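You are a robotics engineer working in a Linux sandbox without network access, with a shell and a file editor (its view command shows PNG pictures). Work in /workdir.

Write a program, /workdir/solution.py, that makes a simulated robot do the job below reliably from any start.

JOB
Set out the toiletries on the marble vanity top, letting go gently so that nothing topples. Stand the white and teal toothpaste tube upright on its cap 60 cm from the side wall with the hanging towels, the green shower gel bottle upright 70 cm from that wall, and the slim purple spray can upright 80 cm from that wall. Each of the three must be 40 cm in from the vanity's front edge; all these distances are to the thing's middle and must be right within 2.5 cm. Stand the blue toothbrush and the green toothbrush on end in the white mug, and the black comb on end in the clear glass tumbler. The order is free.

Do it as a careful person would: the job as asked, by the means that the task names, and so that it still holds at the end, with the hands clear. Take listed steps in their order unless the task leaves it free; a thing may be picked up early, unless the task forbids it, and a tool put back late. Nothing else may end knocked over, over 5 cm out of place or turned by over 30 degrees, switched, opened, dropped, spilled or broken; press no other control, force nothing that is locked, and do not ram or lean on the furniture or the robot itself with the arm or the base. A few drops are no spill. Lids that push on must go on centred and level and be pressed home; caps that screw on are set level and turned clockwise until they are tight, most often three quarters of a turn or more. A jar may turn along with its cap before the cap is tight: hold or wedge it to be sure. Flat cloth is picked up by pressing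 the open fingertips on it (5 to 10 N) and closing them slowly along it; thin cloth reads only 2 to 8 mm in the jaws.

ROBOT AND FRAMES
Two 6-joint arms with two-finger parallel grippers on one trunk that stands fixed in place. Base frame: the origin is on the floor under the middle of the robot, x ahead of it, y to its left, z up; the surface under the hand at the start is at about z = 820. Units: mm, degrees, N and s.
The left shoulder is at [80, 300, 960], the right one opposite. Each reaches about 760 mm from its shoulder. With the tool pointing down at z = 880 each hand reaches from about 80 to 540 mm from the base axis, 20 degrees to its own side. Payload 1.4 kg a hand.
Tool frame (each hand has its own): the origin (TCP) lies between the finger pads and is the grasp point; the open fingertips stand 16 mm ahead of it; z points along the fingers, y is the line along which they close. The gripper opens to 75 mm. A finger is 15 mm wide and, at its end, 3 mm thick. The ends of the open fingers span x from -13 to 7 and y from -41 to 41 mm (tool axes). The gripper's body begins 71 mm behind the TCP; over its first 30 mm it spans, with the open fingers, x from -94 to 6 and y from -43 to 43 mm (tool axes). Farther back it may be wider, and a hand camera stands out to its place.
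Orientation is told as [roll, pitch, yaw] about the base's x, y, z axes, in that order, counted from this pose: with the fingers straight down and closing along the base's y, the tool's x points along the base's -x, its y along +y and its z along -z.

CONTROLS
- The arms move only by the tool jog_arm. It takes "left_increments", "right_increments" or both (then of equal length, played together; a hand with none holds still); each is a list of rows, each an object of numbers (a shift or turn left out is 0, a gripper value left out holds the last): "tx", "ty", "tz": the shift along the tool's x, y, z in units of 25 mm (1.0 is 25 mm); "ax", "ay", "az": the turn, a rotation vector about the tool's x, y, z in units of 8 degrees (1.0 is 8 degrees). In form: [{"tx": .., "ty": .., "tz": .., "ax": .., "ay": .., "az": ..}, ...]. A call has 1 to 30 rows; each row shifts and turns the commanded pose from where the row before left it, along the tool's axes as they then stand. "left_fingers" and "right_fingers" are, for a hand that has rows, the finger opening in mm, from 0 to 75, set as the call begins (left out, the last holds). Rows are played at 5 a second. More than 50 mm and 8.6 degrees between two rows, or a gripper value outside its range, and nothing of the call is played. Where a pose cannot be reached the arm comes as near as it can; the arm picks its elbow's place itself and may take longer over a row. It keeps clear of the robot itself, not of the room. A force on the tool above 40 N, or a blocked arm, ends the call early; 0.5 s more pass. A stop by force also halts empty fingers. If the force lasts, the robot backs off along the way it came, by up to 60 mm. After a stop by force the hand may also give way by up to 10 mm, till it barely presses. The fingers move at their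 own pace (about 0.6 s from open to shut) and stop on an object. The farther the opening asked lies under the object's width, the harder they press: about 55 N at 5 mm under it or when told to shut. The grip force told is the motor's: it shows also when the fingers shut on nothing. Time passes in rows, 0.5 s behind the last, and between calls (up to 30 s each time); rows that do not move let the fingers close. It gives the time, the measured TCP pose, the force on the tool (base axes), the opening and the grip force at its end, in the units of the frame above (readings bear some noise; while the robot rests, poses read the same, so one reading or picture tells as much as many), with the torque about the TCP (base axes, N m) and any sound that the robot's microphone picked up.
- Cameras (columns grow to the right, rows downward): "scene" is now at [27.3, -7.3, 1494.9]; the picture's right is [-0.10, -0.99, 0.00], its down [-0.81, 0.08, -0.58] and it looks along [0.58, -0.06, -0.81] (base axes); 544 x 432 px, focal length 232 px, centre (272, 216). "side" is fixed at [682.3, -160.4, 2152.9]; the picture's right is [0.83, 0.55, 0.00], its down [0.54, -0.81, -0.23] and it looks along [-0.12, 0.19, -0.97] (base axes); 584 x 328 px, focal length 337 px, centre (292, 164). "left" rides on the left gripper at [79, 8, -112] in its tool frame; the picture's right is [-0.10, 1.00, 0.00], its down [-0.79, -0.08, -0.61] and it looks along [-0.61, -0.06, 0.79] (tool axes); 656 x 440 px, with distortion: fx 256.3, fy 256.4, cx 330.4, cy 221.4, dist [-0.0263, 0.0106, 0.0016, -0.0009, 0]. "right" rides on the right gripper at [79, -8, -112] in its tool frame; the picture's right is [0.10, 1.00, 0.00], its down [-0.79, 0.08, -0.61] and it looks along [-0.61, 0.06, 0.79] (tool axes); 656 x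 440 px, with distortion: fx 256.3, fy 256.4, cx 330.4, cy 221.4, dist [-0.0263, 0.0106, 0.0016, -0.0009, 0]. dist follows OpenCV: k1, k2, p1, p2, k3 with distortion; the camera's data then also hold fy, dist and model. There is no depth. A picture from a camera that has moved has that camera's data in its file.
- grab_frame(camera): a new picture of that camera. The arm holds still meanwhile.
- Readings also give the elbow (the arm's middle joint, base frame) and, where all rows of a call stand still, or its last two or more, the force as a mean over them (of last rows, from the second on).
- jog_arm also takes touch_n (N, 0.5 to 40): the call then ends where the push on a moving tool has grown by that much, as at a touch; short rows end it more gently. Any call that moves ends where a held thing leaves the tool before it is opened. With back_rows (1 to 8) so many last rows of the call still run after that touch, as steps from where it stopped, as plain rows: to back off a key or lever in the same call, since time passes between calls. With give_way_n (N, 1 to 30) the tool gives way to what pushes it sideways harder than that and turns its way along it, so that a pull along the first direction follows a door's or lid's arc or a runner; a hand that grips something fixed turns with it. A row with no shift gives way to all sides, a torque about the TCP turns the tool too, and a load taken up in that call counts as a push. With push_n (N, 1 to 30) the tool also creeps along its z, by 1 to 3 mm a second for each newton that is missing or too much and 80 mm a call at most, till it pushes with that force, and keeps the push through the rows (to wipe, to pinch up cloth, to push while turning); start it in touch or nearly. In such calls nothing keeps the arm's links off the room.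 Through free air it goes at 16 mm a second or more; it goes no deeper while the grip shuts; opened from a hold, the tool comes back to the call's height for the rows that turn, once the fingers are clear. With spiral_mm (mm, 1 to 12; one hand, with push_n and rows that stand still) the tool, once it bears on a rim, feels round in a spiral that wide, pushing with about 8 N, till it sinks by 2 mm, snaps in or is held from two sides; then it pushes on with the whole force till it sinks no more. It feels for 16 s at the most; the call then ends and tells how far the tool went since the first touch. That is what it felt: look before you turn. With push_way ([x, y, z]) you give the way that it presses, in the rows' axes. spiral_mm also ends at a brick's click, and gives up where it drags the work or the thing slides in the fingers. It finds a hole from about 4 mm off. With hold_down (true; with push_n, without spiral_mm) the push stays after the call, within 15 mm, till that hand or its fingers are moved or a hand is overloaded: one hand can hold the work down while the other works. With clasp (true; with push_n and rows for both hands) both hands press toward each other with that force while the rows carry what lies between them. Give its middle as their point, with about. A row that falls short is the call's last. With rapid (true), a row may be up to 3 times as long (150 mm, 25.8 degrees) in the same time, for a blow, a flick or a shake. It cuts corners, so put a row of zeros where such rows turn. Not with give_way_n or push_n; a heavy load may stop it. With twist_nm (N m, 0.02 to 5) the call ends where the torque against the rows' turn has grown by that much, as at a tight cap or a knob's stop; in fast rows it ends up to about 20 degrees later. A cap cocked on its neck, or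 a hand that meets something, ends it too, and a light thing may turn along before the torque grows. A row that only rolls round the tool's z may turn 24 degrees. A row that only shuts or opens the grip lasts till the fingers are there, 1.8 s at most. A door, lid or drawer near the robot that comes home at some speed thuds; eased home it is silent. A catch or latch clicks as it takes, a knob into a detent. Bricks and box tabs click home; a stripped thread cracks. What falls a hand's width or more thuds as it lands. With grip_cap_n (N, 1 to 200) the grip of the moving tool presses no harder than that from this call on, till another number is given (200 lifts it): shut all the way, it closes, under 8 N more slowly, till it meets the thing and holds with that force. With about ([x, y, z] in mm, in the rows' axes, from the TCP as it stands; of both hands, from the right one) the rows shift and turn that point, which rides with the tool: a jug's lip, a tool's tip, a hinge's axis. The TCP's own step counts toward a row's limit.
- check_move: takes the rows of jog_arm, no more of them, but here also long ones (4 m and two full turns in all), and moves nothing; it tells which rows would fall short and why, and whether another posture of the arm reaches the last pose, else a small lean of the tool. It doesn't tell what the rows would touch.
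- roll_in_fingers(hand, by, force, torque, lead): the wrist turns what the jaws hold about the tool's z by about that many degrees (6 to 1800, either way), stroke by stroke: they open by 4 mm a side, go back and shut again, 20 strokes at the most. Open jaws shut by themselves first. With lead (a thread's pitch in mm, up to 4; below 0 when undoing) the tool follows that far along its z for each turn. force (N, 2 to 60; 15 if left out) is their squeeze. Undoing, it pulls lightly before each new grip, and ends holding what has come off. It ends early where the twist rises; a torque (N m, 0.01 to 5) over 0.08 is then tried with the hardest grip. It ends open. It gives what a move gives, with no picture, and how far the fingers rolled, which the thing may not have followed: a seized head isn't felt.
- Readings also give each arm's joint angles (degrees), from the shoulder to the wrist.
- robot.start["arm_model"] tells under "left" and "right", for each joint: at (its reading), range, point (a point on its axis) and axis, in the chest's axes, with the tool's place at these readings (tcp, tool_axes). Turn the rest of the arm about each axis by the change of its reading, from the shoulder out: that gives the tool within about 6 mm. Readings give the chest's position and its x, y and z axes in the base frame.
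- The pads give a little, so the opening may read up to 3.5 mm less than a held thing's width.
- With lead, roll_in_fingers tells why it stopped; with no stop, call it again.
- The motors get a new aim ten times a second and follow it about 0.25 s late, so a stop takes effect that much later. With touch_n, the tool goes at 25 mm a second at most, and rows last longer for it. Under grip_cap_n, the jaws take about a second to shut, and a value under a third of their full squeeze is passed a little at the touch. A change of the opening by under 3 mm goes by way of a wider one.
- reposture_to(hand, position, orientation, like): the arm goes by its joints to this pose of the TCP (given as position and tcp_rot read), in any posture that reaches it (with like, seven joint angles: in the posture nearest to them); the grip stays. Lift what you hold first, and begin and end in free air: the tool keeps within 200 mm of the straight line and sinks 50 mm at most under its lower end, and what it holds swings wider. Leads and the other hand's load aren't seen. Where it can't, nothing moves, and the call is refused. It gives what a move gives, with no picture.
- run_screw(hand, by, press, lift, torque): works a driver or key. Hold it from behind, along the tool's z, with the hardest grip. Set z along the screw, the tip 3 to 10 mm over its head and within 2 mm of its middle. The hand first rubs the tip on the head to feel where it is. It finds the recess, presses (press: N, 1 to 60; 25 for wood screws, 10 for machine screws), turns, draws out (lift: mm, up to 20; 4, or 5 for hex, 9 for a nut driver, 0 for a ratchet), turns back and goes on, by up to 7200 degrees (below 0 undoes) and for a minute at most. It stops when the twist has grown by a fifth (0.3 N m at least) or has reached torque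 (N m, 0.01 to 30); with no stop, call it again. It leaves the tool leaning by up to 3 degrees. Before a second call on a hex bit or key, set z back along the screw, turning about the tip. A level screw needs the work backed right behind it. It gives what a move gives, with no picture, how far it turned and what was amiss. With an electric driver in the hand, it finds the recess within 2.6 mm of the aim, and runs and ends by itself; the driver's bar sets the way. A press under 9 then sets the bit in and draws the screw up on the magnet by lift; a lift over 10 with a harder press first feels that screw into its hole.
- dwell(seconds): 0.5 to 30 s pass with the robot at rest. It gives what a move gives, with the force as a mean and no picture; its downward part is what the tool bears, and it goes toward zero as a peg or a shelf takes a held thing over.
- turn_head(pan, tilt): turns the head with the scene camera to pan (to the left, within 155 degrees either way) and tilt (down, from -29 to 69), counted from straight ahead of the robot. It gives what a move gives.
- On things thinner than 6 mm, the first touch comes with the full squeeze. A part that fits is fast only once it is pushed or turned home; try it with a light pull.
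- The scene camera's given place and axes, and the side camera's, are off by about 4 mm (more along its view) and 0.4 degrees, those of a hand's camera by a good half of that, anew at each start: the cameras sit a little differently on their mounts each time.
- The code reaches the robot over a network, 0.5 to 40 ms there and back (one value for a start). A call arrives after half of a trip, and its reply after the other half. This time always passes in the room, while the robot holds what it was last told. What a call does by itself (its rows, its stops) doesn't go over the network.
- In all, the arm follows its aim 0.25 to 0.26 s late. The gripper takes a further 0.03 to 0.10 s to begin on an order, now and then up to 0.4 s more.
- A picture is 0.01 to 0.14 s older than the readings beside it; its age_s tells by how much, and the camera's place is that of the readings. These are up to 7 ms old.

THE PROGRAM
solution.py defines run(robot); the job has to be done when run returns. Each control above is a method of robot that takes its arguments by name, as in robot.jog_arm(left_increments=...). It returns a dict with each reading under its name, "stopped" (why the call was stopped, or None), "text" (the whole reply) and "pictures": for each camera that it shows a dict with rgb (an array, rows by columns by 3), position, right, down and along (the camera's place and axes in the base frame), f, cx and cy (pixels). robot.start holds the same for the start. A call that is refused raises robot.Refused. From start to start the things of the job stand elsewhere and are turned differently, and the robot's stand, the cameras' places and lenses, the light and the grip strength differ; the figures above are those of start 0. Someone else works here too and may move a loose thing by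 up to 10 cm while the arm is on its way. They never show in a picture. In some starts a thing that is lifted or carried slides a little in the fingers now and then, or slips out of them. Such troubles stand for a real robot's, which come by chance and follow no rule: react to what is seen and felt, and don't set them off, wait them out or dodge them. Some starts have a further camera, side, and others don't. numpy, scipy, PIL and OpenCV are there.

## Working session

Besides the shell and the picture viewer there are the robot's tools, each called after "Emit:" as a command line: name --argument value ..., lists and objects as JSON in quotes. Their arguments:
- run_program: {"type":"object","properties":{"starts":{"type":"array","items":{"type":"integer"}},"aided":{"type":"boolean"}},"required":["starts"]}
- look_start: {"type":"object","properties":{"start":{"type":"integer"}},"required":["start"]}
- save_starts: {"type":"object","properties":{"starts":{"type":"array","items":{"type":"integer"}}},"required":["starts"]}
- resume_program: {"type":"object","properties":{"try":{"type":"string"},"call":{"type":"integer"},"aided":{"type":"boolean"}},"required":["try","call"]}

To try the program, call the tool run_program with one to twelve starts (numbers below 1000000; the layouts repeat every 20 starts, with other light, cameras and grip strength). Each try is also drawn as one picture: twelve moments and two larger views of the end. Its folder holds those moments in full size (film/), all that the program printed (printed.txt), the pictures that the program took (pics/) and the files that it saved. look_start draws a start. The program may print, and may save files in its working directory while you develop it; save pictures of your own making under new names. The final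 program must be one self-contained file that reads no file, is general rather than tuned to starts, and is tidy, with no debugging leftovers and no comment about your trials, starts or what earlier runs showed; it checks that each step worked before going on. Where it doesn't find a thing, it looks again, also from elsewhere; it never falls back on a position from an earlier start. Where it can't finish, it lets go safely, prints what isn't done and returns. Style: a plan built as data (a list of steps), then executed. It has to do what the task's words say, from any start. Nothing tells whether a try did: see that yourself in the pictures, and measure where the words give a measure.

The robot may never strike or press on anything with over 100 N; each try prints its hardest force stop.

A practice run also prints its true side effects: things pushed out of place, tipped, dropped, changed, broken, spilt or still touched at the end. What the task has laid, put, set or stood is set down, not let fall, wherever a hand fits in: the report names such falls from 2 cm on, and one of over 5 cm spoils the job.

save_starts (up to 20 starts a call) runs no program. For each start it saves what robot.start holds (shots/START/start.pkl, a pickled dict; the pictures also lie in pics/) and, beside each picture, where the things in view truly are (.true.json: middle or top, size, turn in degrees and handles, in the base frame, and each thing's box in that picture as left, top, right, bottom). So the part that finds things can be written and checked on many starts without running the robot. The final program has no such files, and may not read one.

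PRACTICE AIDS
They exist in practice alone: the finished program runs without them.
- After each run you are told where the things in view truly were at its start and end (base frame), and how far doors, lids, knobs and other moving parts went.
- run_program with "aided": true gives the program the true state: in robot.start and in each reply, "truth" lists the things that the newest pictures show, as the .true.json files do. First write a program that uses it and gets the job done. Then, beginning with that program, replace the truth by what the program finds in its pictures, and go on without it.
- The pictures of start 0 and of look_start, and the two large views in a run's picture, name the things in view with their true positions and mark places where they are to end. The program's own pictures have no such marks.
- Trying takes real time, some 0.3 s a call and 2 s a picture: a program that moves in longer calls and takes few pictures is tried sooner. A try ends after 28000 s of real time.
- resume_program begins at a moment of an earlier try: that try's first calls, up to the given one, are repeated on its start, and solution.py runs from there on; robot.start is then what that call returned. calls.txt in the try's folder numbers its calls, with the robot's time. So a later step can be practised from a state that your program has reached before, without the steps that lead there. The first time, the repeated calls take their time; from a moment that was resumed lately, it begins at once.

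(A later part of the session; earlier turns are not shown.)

```bash
cd /workdir; cat src/a_head.py src/b_arm.py
```

```text
"""Sets out the toiletries on the vanity top.

The robot first measures the vanity and the errors of its own arms and head from the room's
straight edges. It then finds the things by fitting simple shapes to its pictures, orders the
steps of the job so that each can be reached, and does them one by one, looking again before
every grasp and after every release. Lengths are in mm, angles in degrees, and poses are 4 x 4
matrices in the base frame.
"""
import heapq
import itertools
from collections import Counter
from contextlib import suppress
from copy import copy
from dataclasses import dataclass, field, replace
from functools import cache

import cv2
import numpy as np
from scipy.optimize import least_squares
from scipy.spatial.transform import Rotation


# ---------------------------------------------------------------- the job

@dataclass(frozen=True)
class Step:
    """Stand a thing at a measured spot, or on end in a cup."""
    thing: str
    from_wall: float = None
    from_edge: float = None
    cup: str = None


JOB = [
    Step("toothpaste tube", from_wall=600, from_edge=400),
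    Step("spray can", from_wall=800, from_edge=400),
    Step("shower gel", from_wall=700, from_edge=400),
    Step("comb", cup="tumbler"),
    Step("green toothbrush", cup="mug"),
    Step("blue toothbrush", cup="mug"),
]
TOP = 820.0             # height of the vanity top
TOLERANCE = 25.0        # what the job allows at a measured spot


@dataclass(frozen=True)
class Shape:
    """A thing's looks, in its own frame: z runs from its foot to its head, x across its width."""
    profile: tuple          # (height, half width, half depth) from foot to head
    colour: str = None
    paint: tuple = ()       # (from height, to height, share of the surface there that has the colour)
    borders: tuple = ()     # (height, 1 if the colour begins there or -1 if it ends)
    rings: tuple = ()       # (height, radius) of circles that show all round
    bristles: float = None  # the height from which it is speckled with bristles
    grips: tuple = ()       # heights at which it may be held
    force: float = 45.0     # grip force in N
    floor: float = 0.0      # of a cup: the height of its inner floor
    stands: bool = True
    either_end: bool = False
    boxy: bool = False

    @property
    def height(self):
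        return self.profile[-1][0]

    @property
    def half(self):
        return np.max(self.profile, axis=0)[1:]

    @property
    def flat(self):
        return bool(self.half[0] > 1.1 * self.half[1])

    def section(self, height):
        """Half width and half depth at a height."""
        z, a, b = np.transpose(self.profile)
        return np.interp(height, z, a), np.interp(height, z, b)


def toothbrush(colour):
    return Shape(((0, 4, 3), (8, 6, 4.5), (35, 7.5, 5), (90, 5.5, 4.5), (130, 3, 2.5), (155, 3.5, 2.5),
                  (165, 6, 5), (186, 6, 5), (190, 3, 3)),
                 colour, ((24, 92, 1.0),), ((24, 1), (92, -1)), bristles=164, grips=(112,), stands=False)


SHAPES = {
    "basin": Shape(((0, 145, 205), (130, 180, 245)), boxy=True),
    "shower gel": Shape(((0, 32, 19), (30, 34, 21), (75, 30, 19), (112, 33, 21), (135, 28, 18), (158, 18, 16), (160, 19, 19),
                         (184, 19, 19)),
                        "green", ((0, 14, 0.9), (14, 104, 0.2), (104, 158, 1.0)), ((1, 1), (159, -1)), grips=(100, 112)),
    "spray can": Shape(((0, 23, 23), (162, 23, 23), (166, 20, 20)),
                       "purple", ((5, 17, 0.9), (17, 125, 0.2), (125, 166, 1.0)), ((5, 1), (166, -1)), grips=(90, 102, 112)),
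    "toothpaste tube": Shape(((0, 16, 16), (22, 17, 17), (26, 18, 18), (60, 21, 16), (110, 25, 8), (140, 27, 3), (165, 28, 1)),
                             "teal", ((23, 38, 1.0), (38, 75, 0.15)), ((23, 1),), grips=(85, 100, 112), force=25),
    "mug": Shape(((0, 37, 37), (5, 39, 39), (95, 39, 39)), rings=((95, 39), (95, 35)), floor=6),
    "handle": Shape(((0, 33, 33), (10, 33, 33)), rings=((0, 33), (0, 25), (10, 33), (10, 25))),
    "tumbler": Shape(((0, 33, 33), (92, 39, 39)), rings=((92, 38), (0, 33), (12, 30)), floor=12),
    "nail brush": Shape(((0, 47, 18), (34, 47, 18)), "tan", ((0, 18, 0.3), (18, 34, 1.0)), boxy=True),
    "comb": Shape(((0, 20, 2), (175, 20, 2)), "black", ((0, 175, 0.8),), ((0, 1), (175, -1)), grips=(115,),
                  stands=False, either_end=True, boxy=True),
    "green toothbrush": toothbrush("green"),
    "blue toothbrush": toothbrush("blue"),
}
THINGS = [name for name in SHAPES if name != "handle"]
HUES = {"tan": 30, "green": 118, "teal": 183, "blue": 220, "purple": 266}


class Trouble(Exception):
    """Something did not go as planned; the message tells what was seen or felt."""


# ---------------------------------------------------------------- poses

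def shift(x=0.0, y=0.0, z=0.0):
    x, y, z = np.broadcast_arrays(x, y, z)
    pose = np.tile(np.eye(4), x.shape + (1, 1))
    pose[..., :3, 3] = np.stack([x, y, z], -1)
    return pose


def turn(axis, degrees):
    angle = np.radians(degrees)
    i, j = {"x": (1, 2), "y": (2, 0), "z": (0, 1)}[axis]
    pose = np.tile(np.eye(4), np.shape(angle) + (1, 1))
    pose[..., i, i] = pose[..., j, j] = np.cos(angle)
    pose[..., j, i] = np.sin(angle)
    pose[..., i, j] = -np.sin(angle)
    return pose


def twist(vector):
    """The pose that turns by a rotation vector given in degrees."""
    pose = np.tile(np.eye(4), np.shape(vector)[:-1] + (1, 1))
    pose[..., :3, :3] = Rotation.from_rotvec(vector, degrees=True).as_matrix()
    return pose


def turn_between(a, b):
    """The rotation vector from pose a to pose b, in a's axes."""
    return Rotation.from_matrix(np.swapaxes(a[..., :3, :3], -1, -2) @ b[..., :3, :3]).as_rotvec(degrees=True)


def place_of(pose):
    return pose[..., :3, 3]


def moved(pose, by):
    pose = np.array(pose)
    pose[..., :3, 3] += by
    return pose


def carry(pose, points):
    """Points given in a pose's frame, in the base frame."""
    return points @ np.swapaxes(pose[..., :3, :3], -1, -2) + pose[..., None, :3, 3]


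def distance(a, b):
    return np.linalg.norm(place_of(a) - place_of(b), axis=-1)


def blend(a, b, shares):
    """Poses at the given shares of the straight way from a to b."""
    shares = np.asarray(shares, float)[:, None]
    return moved(a @ twist(shares * turn_between(a, b)), shares * (place_of(b) - place_of(a)))


def bearing(vector):
    return np.degrees(np.arctan2(vector[..., 1], vector[..., 0]))


def wrapped(degrees, period=360.0):
    return (degrees + period / 2) % period - period / 2


def grid(*axes):
    """All combinations of the axes' values, one flat array for each axis."""
    return [values.ravel().astype(float) for values in np.meshgrid(*axes, indexing="ij")]


inverse = np.linalg.inv
DOWN = np.diag([-1.0, 1.0, -1.0, 1.0])
UP = np.array([0.0, 0.0, 1.0])


def pointing(yaw, pitch):
    """The tool's axes with the fingers toward yaw, dipped by pitch, and closing level."""
    return turn("z", yaw) @ turn("y", np.subtract(pitch, 90.0)) @ DOWN


def leaning_along(way):
    """The least turn that brings the z axis along a way."""
    axis = np.cross(UP, way)
    sine = np.linalg.norm(axis, axis=-1, keepdims=True) + 1e-9
    return twist(np.degrees(np.arctan2(sine, way[..., 2:])) * axis / sine)


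def lean_of(pose):
    """Degrees between a thing's long axis and the vertical."""
    return np.degrees(np.arccos(np.clip(pose[..., 2, 2], -1, 1)))


def stands(pose):
    return lean_of(pose) < 50


def handle_of(mug):
    """The pose of the ring that a mug's handle is half of."""
    return mug @ shift(43, 5, 50) @ turn("x", 90)


def middle_of(name, pose):
    return place_of(pose) + pose[..., :3, 2] * SHAPES[name].height / 2


# ---------------------------------------------------------------- the arms

UPPER_ARM, FOREARM, WRIST, ELBOW_BEND = 264.0, 252.24, 74.0, 13.76
TCP_FROM_WRIST = np.array([44.0, 0.0, 166.3])
JOINT_RANGE = np.array([[-140, 140], [-86, 116], [24, 173], [-86, 86], [-86, 86], [-115, 115]])
SAG = 0.08              # degrees that a joint yields to each N m of the arm's weight
MOST_LEAD = 90.0        # of the aim over the hand: enough to lift the heaviest thing
MOST_LAG = 18.0         # of an empty hand behind its aim
MOST_PRESS = 28.0       # of the aim under the hand: more than the joints' friction asks for
FINGERTIP = 16.0
FULLY_OPEN = 75.0


def block(xs, ys, zs):
    return np.stack(grid(xs, ys, zs), -1)


def filled(corners, spacing=14.0):
    """Points spread over the convex body with these corners."""
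    shares = np.linspace(0, 1, 7)[:, None, None, None]
    points = (corners[:, None] * shares + corners[None] * (1 - shares)).reshape(-1, 3)
    first = np.unique(np.round(points / spacing), axis=0, return_index=True)[1]
    return np.vstack([corners, points[first]])


FINGER = np.vstack([block((-7, 4), (0, 3), (FINGERTIP,)), block((-93, 8), (0, 34), (-54, -70))])
PALM = block((-94, 8), (-48, 48), (-58, -105))
LENS = block((74, 103), (-22, 22), (-110, -138))
FINGER_POINTS = filled(FINGER, 22)
HAND_POINTS = np.vstack([filled(PALM, 40), filled(LENS, 30), block((10, 30, 50), (-8, 8), (-126,))])


def span_at(bend):
    """From shoulder to wrist, at an angle of the elbow."""
    return (UPPER_ARM + FOREARM) * np.cos(np.radians(np.maximum(bend - ELBOW_BEND, 0)) / 2)


def both_fingers(points, opening):
    one = points + (0, opening / 2, 0)
    return one, one * (1, -1, 1)


def eased(start, end, pace):
    """The poses of a straight move, one for each row, that begins and ends gently."""
    count = int(max(distance(start, end) / pace, np.linalg.norm(turn_between(start, end)) / min(pace / 3, 7.5)))
    count += 3 if count else 1
    speed = np.minimum(np.minimum(np.arange(1, count + 1), np.arange(count, 0, -1)), 3)
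    return blend(start, end, np.cumsum(speed) / speed.sum())


def in_steps(start, end):
    """The poses of a straight move, as few as the limits of a row allow."""
    count = int(max(distance(start, end) / 48, np.linalg.norm(turn_between(start, end)) / 8.3)) + 1
    return blend(start, end, np.arange(1, count + 1) / count)


class Arm:
    """One arm. Its methods take and give true poses: the readings, less the joints' errors."""

    def __init__(self, robot, side):
        self.robot, self.side = robot, side
        self.sign = 1 if side == "left" else -1
        self.base = np.array([60.0, 300.0 * self.sign, 960.0])
        self.offsets, self.sag, self.drift = np.zeros(6), SAG, np.zeros(3)
        self.mount_error = np.eye(4)
        self.reading, self.loaded = robot.start, False
        self.aim = self.read_pose()
        self.mount = inverse(self.aim) @ camera_pose(robot.start["pictures"][side])
        self.rest = shift(235, 345 * self.sign, 1070) @ pointing(12 * self.sign, 58)

    def chain(self, joints):
        """The tool's pose, and the places of shoulder, elbow and wrist, at these joint angles."""
        q = np.moveaxis(joints, -1, 0)
        shoulder = shift(*self.base) @ turn("z", q[0]) @ shift(20)
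        elbow = shoulder @ turn("y", q[1]) @ shift(z=UPPER_ARM)
        wrist = elbow @ turn("y", q[2] - ELBOW_BEND) @ shift(z=FOREARM)
        tool = (wrist @ turn("y", q[3] + ELBOW_BEND - 90) @ shift(WRIST) @ pointing(q[4], 0) @ turn("z", q[5])
                @ shift(*TCP_FROM_WRIST))
        return tool, np.stack([place_of(shoulder), place_of(elbow), place_of(wrist)], -2)

    def joints_for(self, tool):
        """Joint angles for tool poses, with the elbow up."""
        hub = place_of(tool) - tool[..., :3, :3] @ TCP_FROM_WRIST - self.base
        swing = bearing(hub)
        local = turn("z", -swing) @ tool
        pitch = np.arctan2(-local[..., 2, 2], local[..., 0, 2])
        yaw = np.degrees(np.arcsin(np.clip(local[..., 1, 2], -1, 1)))
        out = np.hypot(hub[..., 0], hub[..., 1]) - 20 - WRIST * np.cos(pitch)
        up = hub[..., 2] + WRIST * np.sin(pitch)
        span = np.hypot(out, up) + 1e-6
        at_elbow = np.arccos(np.clip((UPPER_ARM**2 + FOREARM**2 - span**2) / (2 * UPPER_ARM * FOREARM), -1, 1))
        at_shoulder = np.arccos(np.clip((UPPER_ARM**2 + span**2 - FOREARM**2) / (2 * UPPER_ARM * span), -1, 1))
        lift = 90 - np.degrees(np.arctan2(up, out) + at_shoulder)
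        bend = 180 - np.degrees(at_elbow) + ELBOW_BEND
        unrolled = np.swapaxes(turn("y", np.degrees(pitch)) @ pointing(yaw, 0), -1, -2) @ local
        return np.stack([swing, lift, bend, wrapped(np.degrees(pitch) + 90 - lift - bend), yaw,
                         bearing(unrolled[..., 0])], -1)

    def joint_errors(self, joints):
        """True less read joint angles: fixed offsets, and sag under the arm's own weight."""
        q = np.radians(np.moveaxis(joints, -1, 0))
        at_wrist = np.sin(q[1] + q[2] + q[3]) * (0.7 + 0.8 * np.cos(q[4]))
        at_elbow = at_wrist + 3.7 * np.sin(q[1] + q[2] - np.radians(ELBOW_BEND))
        at_shoulder = at_elbow + 6.7 * np.sin(q[1])
        none = np.zeros_like(at_wrist)
        return self.offsets + self.sag * np.stack([none, at_shoulder, at_elbow, none, none, none], -1)

    def set_errors(self, offsets, sag):
        """The offsets turn the hand; in the middle of its reach they leave the fingertips where they are read."""
        middle = shift(400, self.base[1], 885) @ DOWN
        self.offsets, self.sag = offsets, sag
        self.drift = place_of(middle) - place_of(self.chain(self.joints_for(middle) + offsets)[0])

    def true_from_read(self, tool):
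        joints = self.joints_for(tool)
        return moved(self.chain(joints + self.joint_errors(joints))[0], self.drift)

    def read_from_true(self, tool):
        joints = self.joints_for(moved(tool, -self.drift))
        return self.chain(joints - self.joint_errors(joints))[0]

    def leeway(self, tool):
        """Degrees left to the nearest end of a joint's range, or mm to the arm's full stretch; below 0 if out of reach."""
        joints = self.joints_for(moved(tool, -self.drift))
        read = joints - self.joint_errors(joints)
        spare = np.minimum(read - JOINT_RANGE[:, 0], JOINT_RANGE[:, 1] - read)
        spare[..., 2] = np.minimum(JOINT_RANGE[2, 1] - read[..., 2], span_at(JOINT_RANGE[2, 0] + 3) - span_at(read[..., 2]))
        return np.where(joints[..., 2] > ELBOW_BEND + 1, spare.min(-1), -10)

    def sees(self, tool, point):
        """Whether the hand's camera takes in a point, with the tool at a pose."""
        right, down, along = np.moveaxis(carry(inverse(tool @ self.mount), point[None])[..., 0, :], -1, 0)
        return (np.abs(right) < 1.15 * along) & (np.abs(down) < 0.8 * along)

    def swing_to(self, point):
        return bearing(point - self.base)

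    def read_pose(self):
        roll, pitch, yaw = self.reading[self.side + "_tcp_rot"]
        place = self.reading[self.side + "_position"]
        return shift(*place) @ turn("z", yaw) @ turn("y", pitch) @ turn("x", roll) @ DOWN

    @property
    def pose(self):
        return self.true_from_read(self.read_pose())

    @property
    def opening(self):
        return self.reading[self.side + "_finger_gap"]

    def within_reach(self, aims):
        """The aims, with those that lie past a joint's range drawn back to its end."""
        joints = self.joints_for(aims)
        drawn_in = joints + np.outer(np.maximum(JOINT_RANGE[2, 0] - joints[:, 2], 0), (0, -0.49, 1, -0.51, 0, 0))
        allowed = np.clip(drawn_in, *JOINT_RANGE.T)
        return np.where((allowed != joints).any(-1)[:, None, None], self.chain(allowed)[0], aims)

    def play(self, aims, **options):
        """Sends the motors' aim through these poses, five a second. Gives False where a load has stalled the arm on the way."""
        aims = self.within_reach(np.array(aims))
        aims = np.concatenate([in_steps(a, b) for a, b in zip([self.aim, *aims], aims)])
        for first in range(0, len(aims), 30):
            part = aims[first:first + 30]
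            before = np.concatenate([[self.aim], part[:-1]])
            steps = np.hstack([place_of(inverse(before) @ part) / 25, turn_between(before, part) / 8])
            rows = [dict(zip(("tx", "ty", "tz", "ax", "ay", "az"), map(float, step))) for step in steps]
            try:
                self.reading = self.robot.jog_arm(**{self.side + "_increments": rows}, **options)
            except self.robot.Refused as refusal:
                raise Trouble(f"the {self.side} arm refused to move: {refusal}") from refusal
            self.aim = part[-1]
            halt = self.reading["stopped"] or next((text for key, text in self.reading.items() if "out of reach" in key), None)
            if halt:
                self.aim = self.read_pose()
                if self.loaded and "blocked" in halt:
                    return False
                raise Trouble(f"the {self.side} arm halted: {halt}")
        return True

    def follow(self, path):
        """Moves along straight ways through the poses. Under load the aim keeps its lead on the sagging joints."""
        start = self.read_pose() if self.loaded else self.aim
        lead = self.joints_for(self.aim) - self.joints_for(start)
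        poses, here = [], self.true_from_read(start)
        for there in path:
            poses.extend(eased(here, there, 24 if self.loaded else 36))
            here = there
        arrived = self.play(self.chain(self.joints_for(self.read_from_true(np.array(poses))) + lead)[0])
        if not self.loaded and distance(self.aim, self.read_pose()) > MOST_LAG:    # after a halt the aim is not known for sure
            self.aim = self.read_pose()
        return arrived

    def aim_for(self, target, gain=1.0):
        """The aim, moved on by what the hand still lacks to be at a pose."""
        wanted, read = self.read_from_true(target), self.read_pose()
        return moved(self.aim @ twist(gain * turn_between(read, wanted)), gain * (place_of(wanted) - place_of(read)))

    def settle(self, target, within=2.0, pace=12):
        """Goes straight to a pose near by, pushing the aim past it until the soft joints have got there."""
        for attempt in range(5):
            if distance(self.pose, target) < within and np.linalg.norm(turn_between(self.pose, target)) < within / 2:
                return
            aim = self.aim_for(target)
            if attempt and distance(aim, self.read_pose()) > MOST_LEAD:
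                break
            self.play(eased(self.aim, aim, pace))
        if distance(self.pose, target) > within + 10:
            raise Trouble(f"the {self.side} hand stays {distance(self.pose, target):.0f} mm short of its aim")

    def creep(self, target, rise):
        """Takes the aim one short step up or down, steering the hand onto the vertical through a pose."""
        self.play([moved(self.aim_for(moved(target, (self.pose[2, 3] - target[2, 3]) * UP), 0.4), rise * UP)])

    def lift(self, height):
        """Rises in short steps, as the joints yield a long way before they take up a load."""
        start = self.pose
        for _ in range(int((height + MOST_LEAD) / 11) + 2):
            self.creep(start, 11)
            if self.pose[2, 3] > start[2, 3] + height - 6:
                return
        raise Trouble(f"the {self.side} hand does not rise")

    def lower(self, target, beyond):
        """Sinks to a pose and up to so far beyond it, till the hand no longer follows; tells whether it met something."""
        heights = [self.pose[2, 3]]
        while heights[-1] > target[2, 3] - beyond:
            above = heights[-1] - target[2, 3]
            self.creep(target, -7 if above > 25 else -4)
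            heights.append(self.pose[2, 3])
            patience = 8 if heights[0] - heights[-1] < 3 else 5 if above > -2 else 3    # joints stick for a while
            stuck = len(heights) > patience and heights[-1 - patience] - heights[-1] < 2.2
            if stuck or self.read_pose()[2, 3] - self.aim[2, 3] > MOST_PRESS:
                return True
        return False

    def relax(self, press=0.0):
        """Takes the aim back to where the hand is, or to so many mm below, so that it leans on nothing."""
        self.play(blend(self.aim, moved(self.read_pose(), -press * UP), (0.5, 1)))

    def set_fingers(self, opening, force=200, rows=2):
        self.loaded = False
        self.play([self.aim] * rows, grip_cap_n=force, **{self.side + "_fingers": float(min(opening, FULLY_OPEN))})

    def grasp(self, force, sinking=0.0):
        """Shuts the fingers; slanted fingers stay on the top only if the hand sinks meanwhile."""
        aims = blend(self.aim, moved(self.aim, -sinking * UP), np.minimum(np.arange(1, 8) / 2, 1))
        self.play(aims, grip_cap_n=force, **{self.side + "_fingers": 0.0})
        self.loaded = True

    def links(self, tool):
        """The arm with its tool at a pose, as capsules: (one end, other end, radius)."""
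        shoulder, elbow, wrist = self.chain(self.joints_for(tool))[1]
        hub, palm, tip, lens = carry(tool, np.array([-TCP_FROM_WRIST, (-44, 0, -65), (0, 0, 0), (88, 0, -124)]))
        return [(shoulder, elbow, 55), (elbow, wrist, 45), (wrist, hub, 60), (hub, palm, 40), (palm, palm, 85),
                (palm, tip, 50), (hub, lens, 25)]
```

```bash
cd /workdir; cat src/h_work.py
```

```text
# ---------------------------------------------------------------- doing the job

WALL_LOOKS = [(55, 35), (35, 40)]               # the head's pan and tilt
TOP_LOOKS = [(25, 48), (-22, 50), (3, 48)]
NOTICEABLE = 16.0                               # a shift that is more than the error of a look from afar
MOST_TRANSFERS = 40
MOST_TRIES = 8                                  # with one thing
MOST_SLIDE = 30.0                               # of a thing between the fingers
FAR_VANTAGES = (130, 100, 170), (100, 130, 165)     # how far behind and above a grip the hand goes to look
NEAR_VANTAGES = (100, 125), (25, 45, 70)


class Worker:
    """Does the job's steps one by one, and checks each."""

    def __init__(self, robot):
        self.arms = [Arm(robot, "left"), Arm(robot, "right")]
        self.eyes = Eyes(robot, self.arms)
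        self.planners = [Planner(self.arms), Planner(self.arms, bold=True)]
        self.world = None
        self.grip = None                        # the tool's pose in the frame of the thing that it holds
        self.tries = Counter()

    # -------- looking

    def get_bearings(self):
        """Parks the arms, calibrates them and the head, measures the vanity and finds the things."""
        views = [self.eyes.from_head(*look) for look in WALL_LOOKS]
        for arm in self.arms:
            arm.follow([moved(arm.pose, 95 * UP), arm.rest])
        views += [self.eyes.from_head(*look) for look in TOP_LOOKS]
        self.eyes.head_error = calibrate_head(views)
        self.measure_vanity(views)
        for arm in self.arms:
            own = self.tour(arm)
            calibrate_arm(arm, own)
            views += own
        self.measure_vanity(views)
        for name, pose in find_anywhere(views, self.world, THINGS).items():
            self.note(views, name, pose)

    def tour(self, arm):
        """Views of the top from a hand that goes round high above it, and back to rest."""
        s = arm.sign
        poses = [shift(270, 210 * s, 1050) @ pointing(-25 * s, 74), shift(330, 210 * s, 1110) @ pointing(-40 * s, 35),
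                 shift(380, 330 * s, 1140) @ pointing(0, 15)]
        if s > 0:
            beside_wall = shift(self.world.front + 60, self.world.left_wall - 300, 1080)
            poses += [beside_wall @ pointing(55, 48), moved(beside_wall, (-100, 0, 0)) @ pointing(50, 60)]
        views = []
        for pose in poses + [arm.rest]:
            arm.follow([pose])
            views.append(self.eyes.from_hand(arm))
        return views

    def measure_vanity(self, views):
        front = find_edge(views, 0, 1, (150, 550), (-400, 600))
        if front is None:
            raise Trouble("the vanity's front edge is not to be seen")
        left = find_edge(views, 1, -1, (650, 1300), (front + 30, front + 600))
        right = find_edge(views, 1, 1, (-1000, -450), (front + 20, front + 400))
        if left is None:
            raise Trouble("the wall with the towels is not to be seen")
        self.world = World(front, left, -480 if right is None else right)

    def survey(self):
        """Parks the arms and checks where everything is. What is not plainly in its place is sought from all round."""
        self.park(*self.arms)
        views = [self.eyes.from_head(*look) for look in TOP_LOOKS] + [self.eyes.from_hand(arm) for arm in self.arms]
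        if self.confirm(views, THINGS):
            views += [view for arm in self.arms for view in self.tour(arm)]
            doubtful = self.confirm(views, THINGS)
            found = find_anywhere(views, self.world, list(doubtful))
            for name, before in doubtful.items():
                now = judged(sights_of(views, self.world, name), name, found[name]) if name in found else None
                if now and (before is None or now.score > 1.3 * before.score + 0.3 * now.seen * bool(self.world.cup_of(name))):
                    self.note(views, name, now.pose)
                elif before and before.quality < LEAST_QUALITY and SHAPES[name].grips and not self.world.cup_of(name):
                    self.world = self.world.without(name)

    def note(self, views, name, pose):
        """Takes down the pose of a thing that is found anew."""
        self.world = self.world.with_thing(name, pose)
        if name == "mug":
            self.world = self.world.with_thing(name, turn_to_handle(views, self.world))

    def confirm(self, views, names):
        """Refines the poses of things that show where they should be. Gives the others, with their best fits there."""
        doubtful = {}
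        for name in names:
            find, cup = None, self.world.cup_of(name)
            if cup:
                find = find_in_cup(views, self.world, name, cup, self.world.things[name])
            elif name in self.world.things:
                pose = rested(name, self.world.things[name])
                find = refine_resting(sights_of(views, self.world, name), name, pose, trust=0.1)
            if find and find.quality > LEAST_QUALITY:
                self.world = self.world.with_thing(name, find.pose)
            else:
                doubtful[name] = find
        return doubtful

    def locate(self, name, views):
        """Finds a thing at or near its last known pose. Gives its pose."""
        before = self.world.things[name]
        find = find_near(views, self.world, name, before)
        if find is None:
            raise Trouble(f"the {name} does not show where it should be")
        self.world = self.world.with_thing(name, find.pose)
        if distance(before, find.pose) > NOTICEABLE:
            self.note(views, name, find.pose)
        return self.world.things[name]

    def look_at(self, arm, name):
        """Views of a thing from a hand close by, and from elsewhere."""
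        return [self.eyes.from_hand(arm), *self.eyes.from_elsewhere(arm, middle_of(name, self.world.things[name]))]

    def look_at_load(self, arm, name):
        """Sees how the hand holds a thing now. Gives the views."""
        self.check_grip(arm, name)
        self.world = self.world.with_thing(name, arm.pose @ inverse(self.grip))
        views = self.look_at(arm, name)
        self.grip = find_grip(views, self.world, name, arm.pose, self.grip)
        self.world = self.world.with_thing(name, arm.pose @ inverse(self.grip))
        return views

    def has_moved(self, name, views):
        find = find_near(views, self.world, name, self.world.things[name])
        return find is not None and distance(find.pose, self.world.things[name]) > NOTICEABLE

    # -------- moving

    def surroundings(self, arm, held):
        """What the arm must mind besides the world: the thing that it holds, which may have slid, and the other arm."""
        return {"held": held and np.vstack(carry(inverse(self.grip) @ shift(z=[0, -MOST_SLIDE]), surface_of(held))),
                "others": [link for other in self.arms if other is not arm for link in other.links(other.pose)]}

    def travel(self, arm, target, held=None):
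        """Goes to a pose by a clear way; held names what the hand carries."""
        upright = bool(held) and lean_of(arm.pose @ inverse(self.grip)) < 15 and lean_of(target @ inverse(self.grip)) < 5
        for _ in range(3):
            path = find_path(self.world.without(held), arm, arm.pose, target, arm.opening, upright, **self.surroundings(arm, held))
            if path and arm.follow(path):
                return
        raise Trouble(f"no clear way for the {arm.side} arm")

    def park(self, *arms):
        for arm in arms:
            if distance(arm.pose, arm.rest) > 40:
                self.travel(arm, arm.rest)

    def go_to_vantage(self, arm, tool, held=None, vantages=FAR_VANTAGES):
        """Goes behind and above a tool pose, to where the hand's camera takes in what stands there, past what it holds."""
        back, up, pitch, aside, beside = grid(*vantages, (50, 42, 60), (0, -20, 20), (-120, 120) if held else [0])
        heading = turn("z", bearing(tool[:3, 2]) + aside)
        poses = shift(*place_of(tool)) @ heading @ shift(-back, beside, up) @ pointing(0, pitch)
        room = self.world.without(held).clearance(arm, poses, arm.opening, **self.surroundings(arm, held))
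        room = np.minimum(room, 4 * arm.leeway(poses))
        merit = np.minimum(room, ENOUGH_ROOM) + 8 * arm.sees(poses, np.array([*place_of(tool)[:2], TOP - 25]))
        if room[merit.argmax()] > 5:
            self.travel(arm, poses[merit.argmax()], held)

    def back_off(self, arm, name):
        """Draws the open hand straight back from a thing, as far as there is room."""
        way = arm.pose @ shift(z=-np.linspace(0.2, 1, 5) * standoff_from(self.world.things[name]))
        room = self.world.without(name).clearance(arm, way, arm.opening, meeting=dict.fromkeys([*SHAPES, "top"], FREELY))
        arm.settle(way[max(np.cumprod(room > -3).sum() - 1, 0)], within=12)

    # -------- picking and placing

    def find_as_planned(self, move):
        """Looks at the thing that is to be taken, and gives its pose."""
        pose = self.locate(move.thing, self.look_at(move.arm, move.thing))
        tool, planned = pose @ move.grip, move.start @ move.grip
        if distance(tool, planned) > 18 or np.linalg.norm(turn_between(tool, planned)) > (25 if stands(pose) else 10):
            raise Trouble(f"the {move.thing} is no longer as it was seen")
        return pose

    def check_unmoved(self, arm, name, tool):
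        """A last look from right before a thing, which tells no more than whether it is still between the fingers."""
        pose = self.world.things[name]
        find = refine_resting(sights_of([self.eyes.from_hand(arm)], self.world, name), name, pose, trust=0.03)
        if find.quality < 2 * LEAST_QUALITY or abs((inverse(tool) @ find.pose @ inverse(pose) @ tool)[1, 3]) > 10:
            raise Trouble(f"the {name} is no longer before the fingers")

    def grasp_standing(self, move):
        arm, name = move.arm, move.thing
        for vantages in (FAR_VANTAGES, NEAR_VANTAGES):
            self.go_to_vantage(arm, move.start @ move.grip, vantages=vantages)
            pose = self.find_as_planned(move)
        tool = moved(move.start @ move.grip, place_of(pose) - place_of(move.start))
        self.travel(arm, tool @ shift(z=-STANDOFF))
        arm.settle(tool @ shift(z=-STANDOFF), within=6)
        arm.settle(tool @ shift(z=-58), within=3)
        self.check_unmoved(arm, name, tool)
        arm.settle(tool)
        arm.grasp(SHAPES[name].force)

    def grasp_lying(self, move):
        arm, name = move.arm, move.thing
        before = move.start @ move.grip @ shift(z=-standoff_from(move.start))
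        self.travel(arm, before)
        arm.settle(before, within=6)
        tool = self.find_as_planned(move) @ move.grip
        slant = abs(tool[2, 1]) * arm.opening / 2
        arm.settle(moved(tool, (12 + slant) * UP))
        self.check_unmoved(arm, name, tool)
        if arm.lower(tool, 14 if tool[2, 3] < TOP + FINGERTIP + 3 else 0):
            arm.relax(press=9)
        arm.grasp(SHAPES[name].force, slant)

    def take(self, move):
        """Looks at a thing on the way to it, grasps it and lifts it."""
        arm, name = move.arm, move.thing
        self.world = self.world.with_thing(name, move.start)
        arm.set_fingers(opening_for(name, move.grip))
        (self.grasp_standing if stands(move.start) else self.grasp_lying)(move)
        grip = inverse(self.world.things[name]) @ arm.pose
        self.grip = grip @ shift(y=(inverse(grip) @ shift(z=grip[2, 3]))[1, 3])
        self.check_grip(arm, name)
        arm.lift(LIFT)
        self.check_grip(arm, name)

    def holds(self, arm, name):
        width = width_between_fingers(name, self.grip)
        return max(0.35 * width - 3, 1.0) < arm.opening < width + 14

    def check_grip(self, arm, name):
        if not self.holds(arm, name):
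            raise Trouble(f"the fingers stand at {arm.opening:.0f} mm and do not hold the {name}")

    def go_over(self, arm, name, goals, goal):
        above = moved(goal, goals.height_to_clear * UP) @ self.grip
        if distance(arm.pose, above) > 12 or np.linalg.norm(turn_between(arm.pose, above)) > 5:
            self.travel(arm, above, name)
        arm.settle(above, within=2.5)
        self.check_grip(arm, name)

    def line_up(self, arm, name, goals, goal):
        """Brings a slim thing over its goal, and sees that grip and cup are as thought. Gives the goal."""
        cup_unsure = bool(goals.cup)
        for attempt in range(5):
            if cup_unsure:
                self.go_to_vantage(arm, goal @ self.grip, name)
                views = self.look_at_load(arm, name)
                self.locate(goals.cup, views)
                self.confirm(views, self.world.contents(goals.cup))
                goal = self.best_goal(arm, name, goals)
            self.go_over(arm, name, goals, goal)
            grip, views = self.grip, self.look_at_load(arm, name)
            cup_unsure = goals.cup and attempt < 2 and self.has_moved(goals.cup, views)
            if not cup_unsure and distance(grip, self.grip) < 9 and np.linalg.norm(turn_between(grip, self.grip)) < 6:
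                return goal
            goal = self.best_goal(arm, name, goals)
        raise Trouble(f"the {name} or its goal does not keep still")

    def best_goal(self, arm, name, goals):
        for planner in self.planners:
            if best := planner.best_goal(self.world, arm, name, self.grip, goals):
                return best[0]
        raise Trouble(f"the {name} cannot be set down as it is held now")

    def put(self, arm, name, goals):
        """Carries a held thing to its goal, sets it down by feel and lets go. One that has slid is down sooner."""
        goal = self.best_goal(arm, name, goals)
        for too_high in (12, 22, 35) if goals.cup else (45,):
            if not SHAPES[name].stands:
                goal = self.line_up(arm, name, goals, goal)
            self.go_over(arm, name, goals, goal)
            if not arm.lower(goal @ self.grip, 25):
                raise Trouble(f"the {name} meets nothing to stand on")
            self.check_grip(arm, name)
            if arm.pose[2, 3] - (goal @ self.grip)[2, 3] < too_high:
                return self.let_go(arm, name, goals.cup)
            arm.lift(goals.height_to_clear + (goal @ self.grip)[2, 3] - arm.pose[2, 3])
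        raise Trouble(f"the {name} meets something before it is down")

    def let_go(self, arm, name, cup=None):
        """Opens the hand gently, draws it back and looks how the thing has come to rest."""
        pose, opening = arm.pose @ inverse(self.grip), opening_for(name, self.grip, cup)
        arm.relax()
        arm.set_fingers(arm.opening + 6, SHAPES[name].force, rows=3)
        arm.set_fingers(opening, rows=3)
        tool, self.grip, self.world = arm.pose, None, self.world.with_thing(name, pose)
        self.back_off(arm, name)
        if stands(pose):
            self.go_to_vantage(arm, tool)
        views = self.look_at(arm, name)
        if not cup:
            self.locate(name, views)
        elif self.confirm(views, self.world.contents(cup)):
            raise Trouble(f"the {name} does not show plainly in the {cup}")

    def recover(self, move):
        """Frees the hand: what it still holds is set down where there is room, at best where it came from."""
        arm, name = move.arm, move.thing
        if self.grip is not None:
            self.world = self.world.with_thing(name, move.start)
            for goals in [goals_as(move.start), *goals_aside(self.world, name)[:12]]:
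                if self.grip is not None and self.holds(arm, name):
                    with suppress(Trouble):
                        self.put(arm, name, goals)
        if self.grip is not None:
            if self.holds(arm, name):
                arm.lower(moved(arm.pose, (TOP - arm.pose[2, 3]) * UP), 0)
            self.world = self.world.with_thing(name, rested(name, arm.pose @ inverse(self.grip)))
            self.grip = None
            arm.set_fingers(opening_for(name, move.grip))
        if distance(arm.pose, self.world.things[name] @ move.grip) < STANDOFF:
            self.back_off(arm, name)

    def carry_out(self, move):
        self.tries[move.thing] += 1
        try:
            self.park(*(arm for arm in self.arms if arm is not move.arm))
            self.take(move)
            self.put(move.arm, move.thing, move.goals)
        except Trouble as trouble:
            print(f"Trouble with the {move.thing}: {trouble}.")
            with suppress(Trouble):
                self.recover(move)
            self.survey()

    # -------- the job

    def is_done(self, step, within=TOLERANCE):
        if step.cup:
            return self.world.cup_of(step.thing) == step.cup
        pose = self.world.things.get(step.thing)
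        return pose is not None and stands(pose) and np.abs(place_of(pose) - self.world.spot(step))[:2].max() < within

    def can_try(self, step):
        """Whether a step is still to be done and can be; a thing that stands only just within the limit gets another go."""
        tries, known = self.tries[step.thing], all(name in self.world.things for name in (step.thing, step.cup) if name)
        return (known and tries < MOST_TRIES and not self.world.cup_of(step.thing)
                and not self.is_done(step, 0.7 * TOLERANCE if tries < 3 else TOLERANCE))

    def work_through(self, steps):
        """Does what is left of the steps, until a fresh look at the whole top shows nothing more to do."""
        surveyed = False
        for _ in range(MOST_TRANSFERS):
            left = [step for step in steps if self.can_try(step)]
            move = next(filter(None, (planner.next_transfer(self.world, left) for planner in self.planners)), None)
            if move:
                self.carry_out(move)
            elif surveyed:
                return
            else:
                self.survey()
            surveyed = not move
        self.park(*self.arms)


def run(robot):
    worker = Worker(robot)
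    try:
        worker.get_bearings()
        worker.work_through(JOB)
    except Trouble as trouble:
        print(f"Stopped: {trouble}.")
    left = [step.thing for step in JOB if worker.world is None or not worker.is_done(step)]
    print("Not done: " + ", ".join(left) + "." if left else "All six things are in their places.")
```

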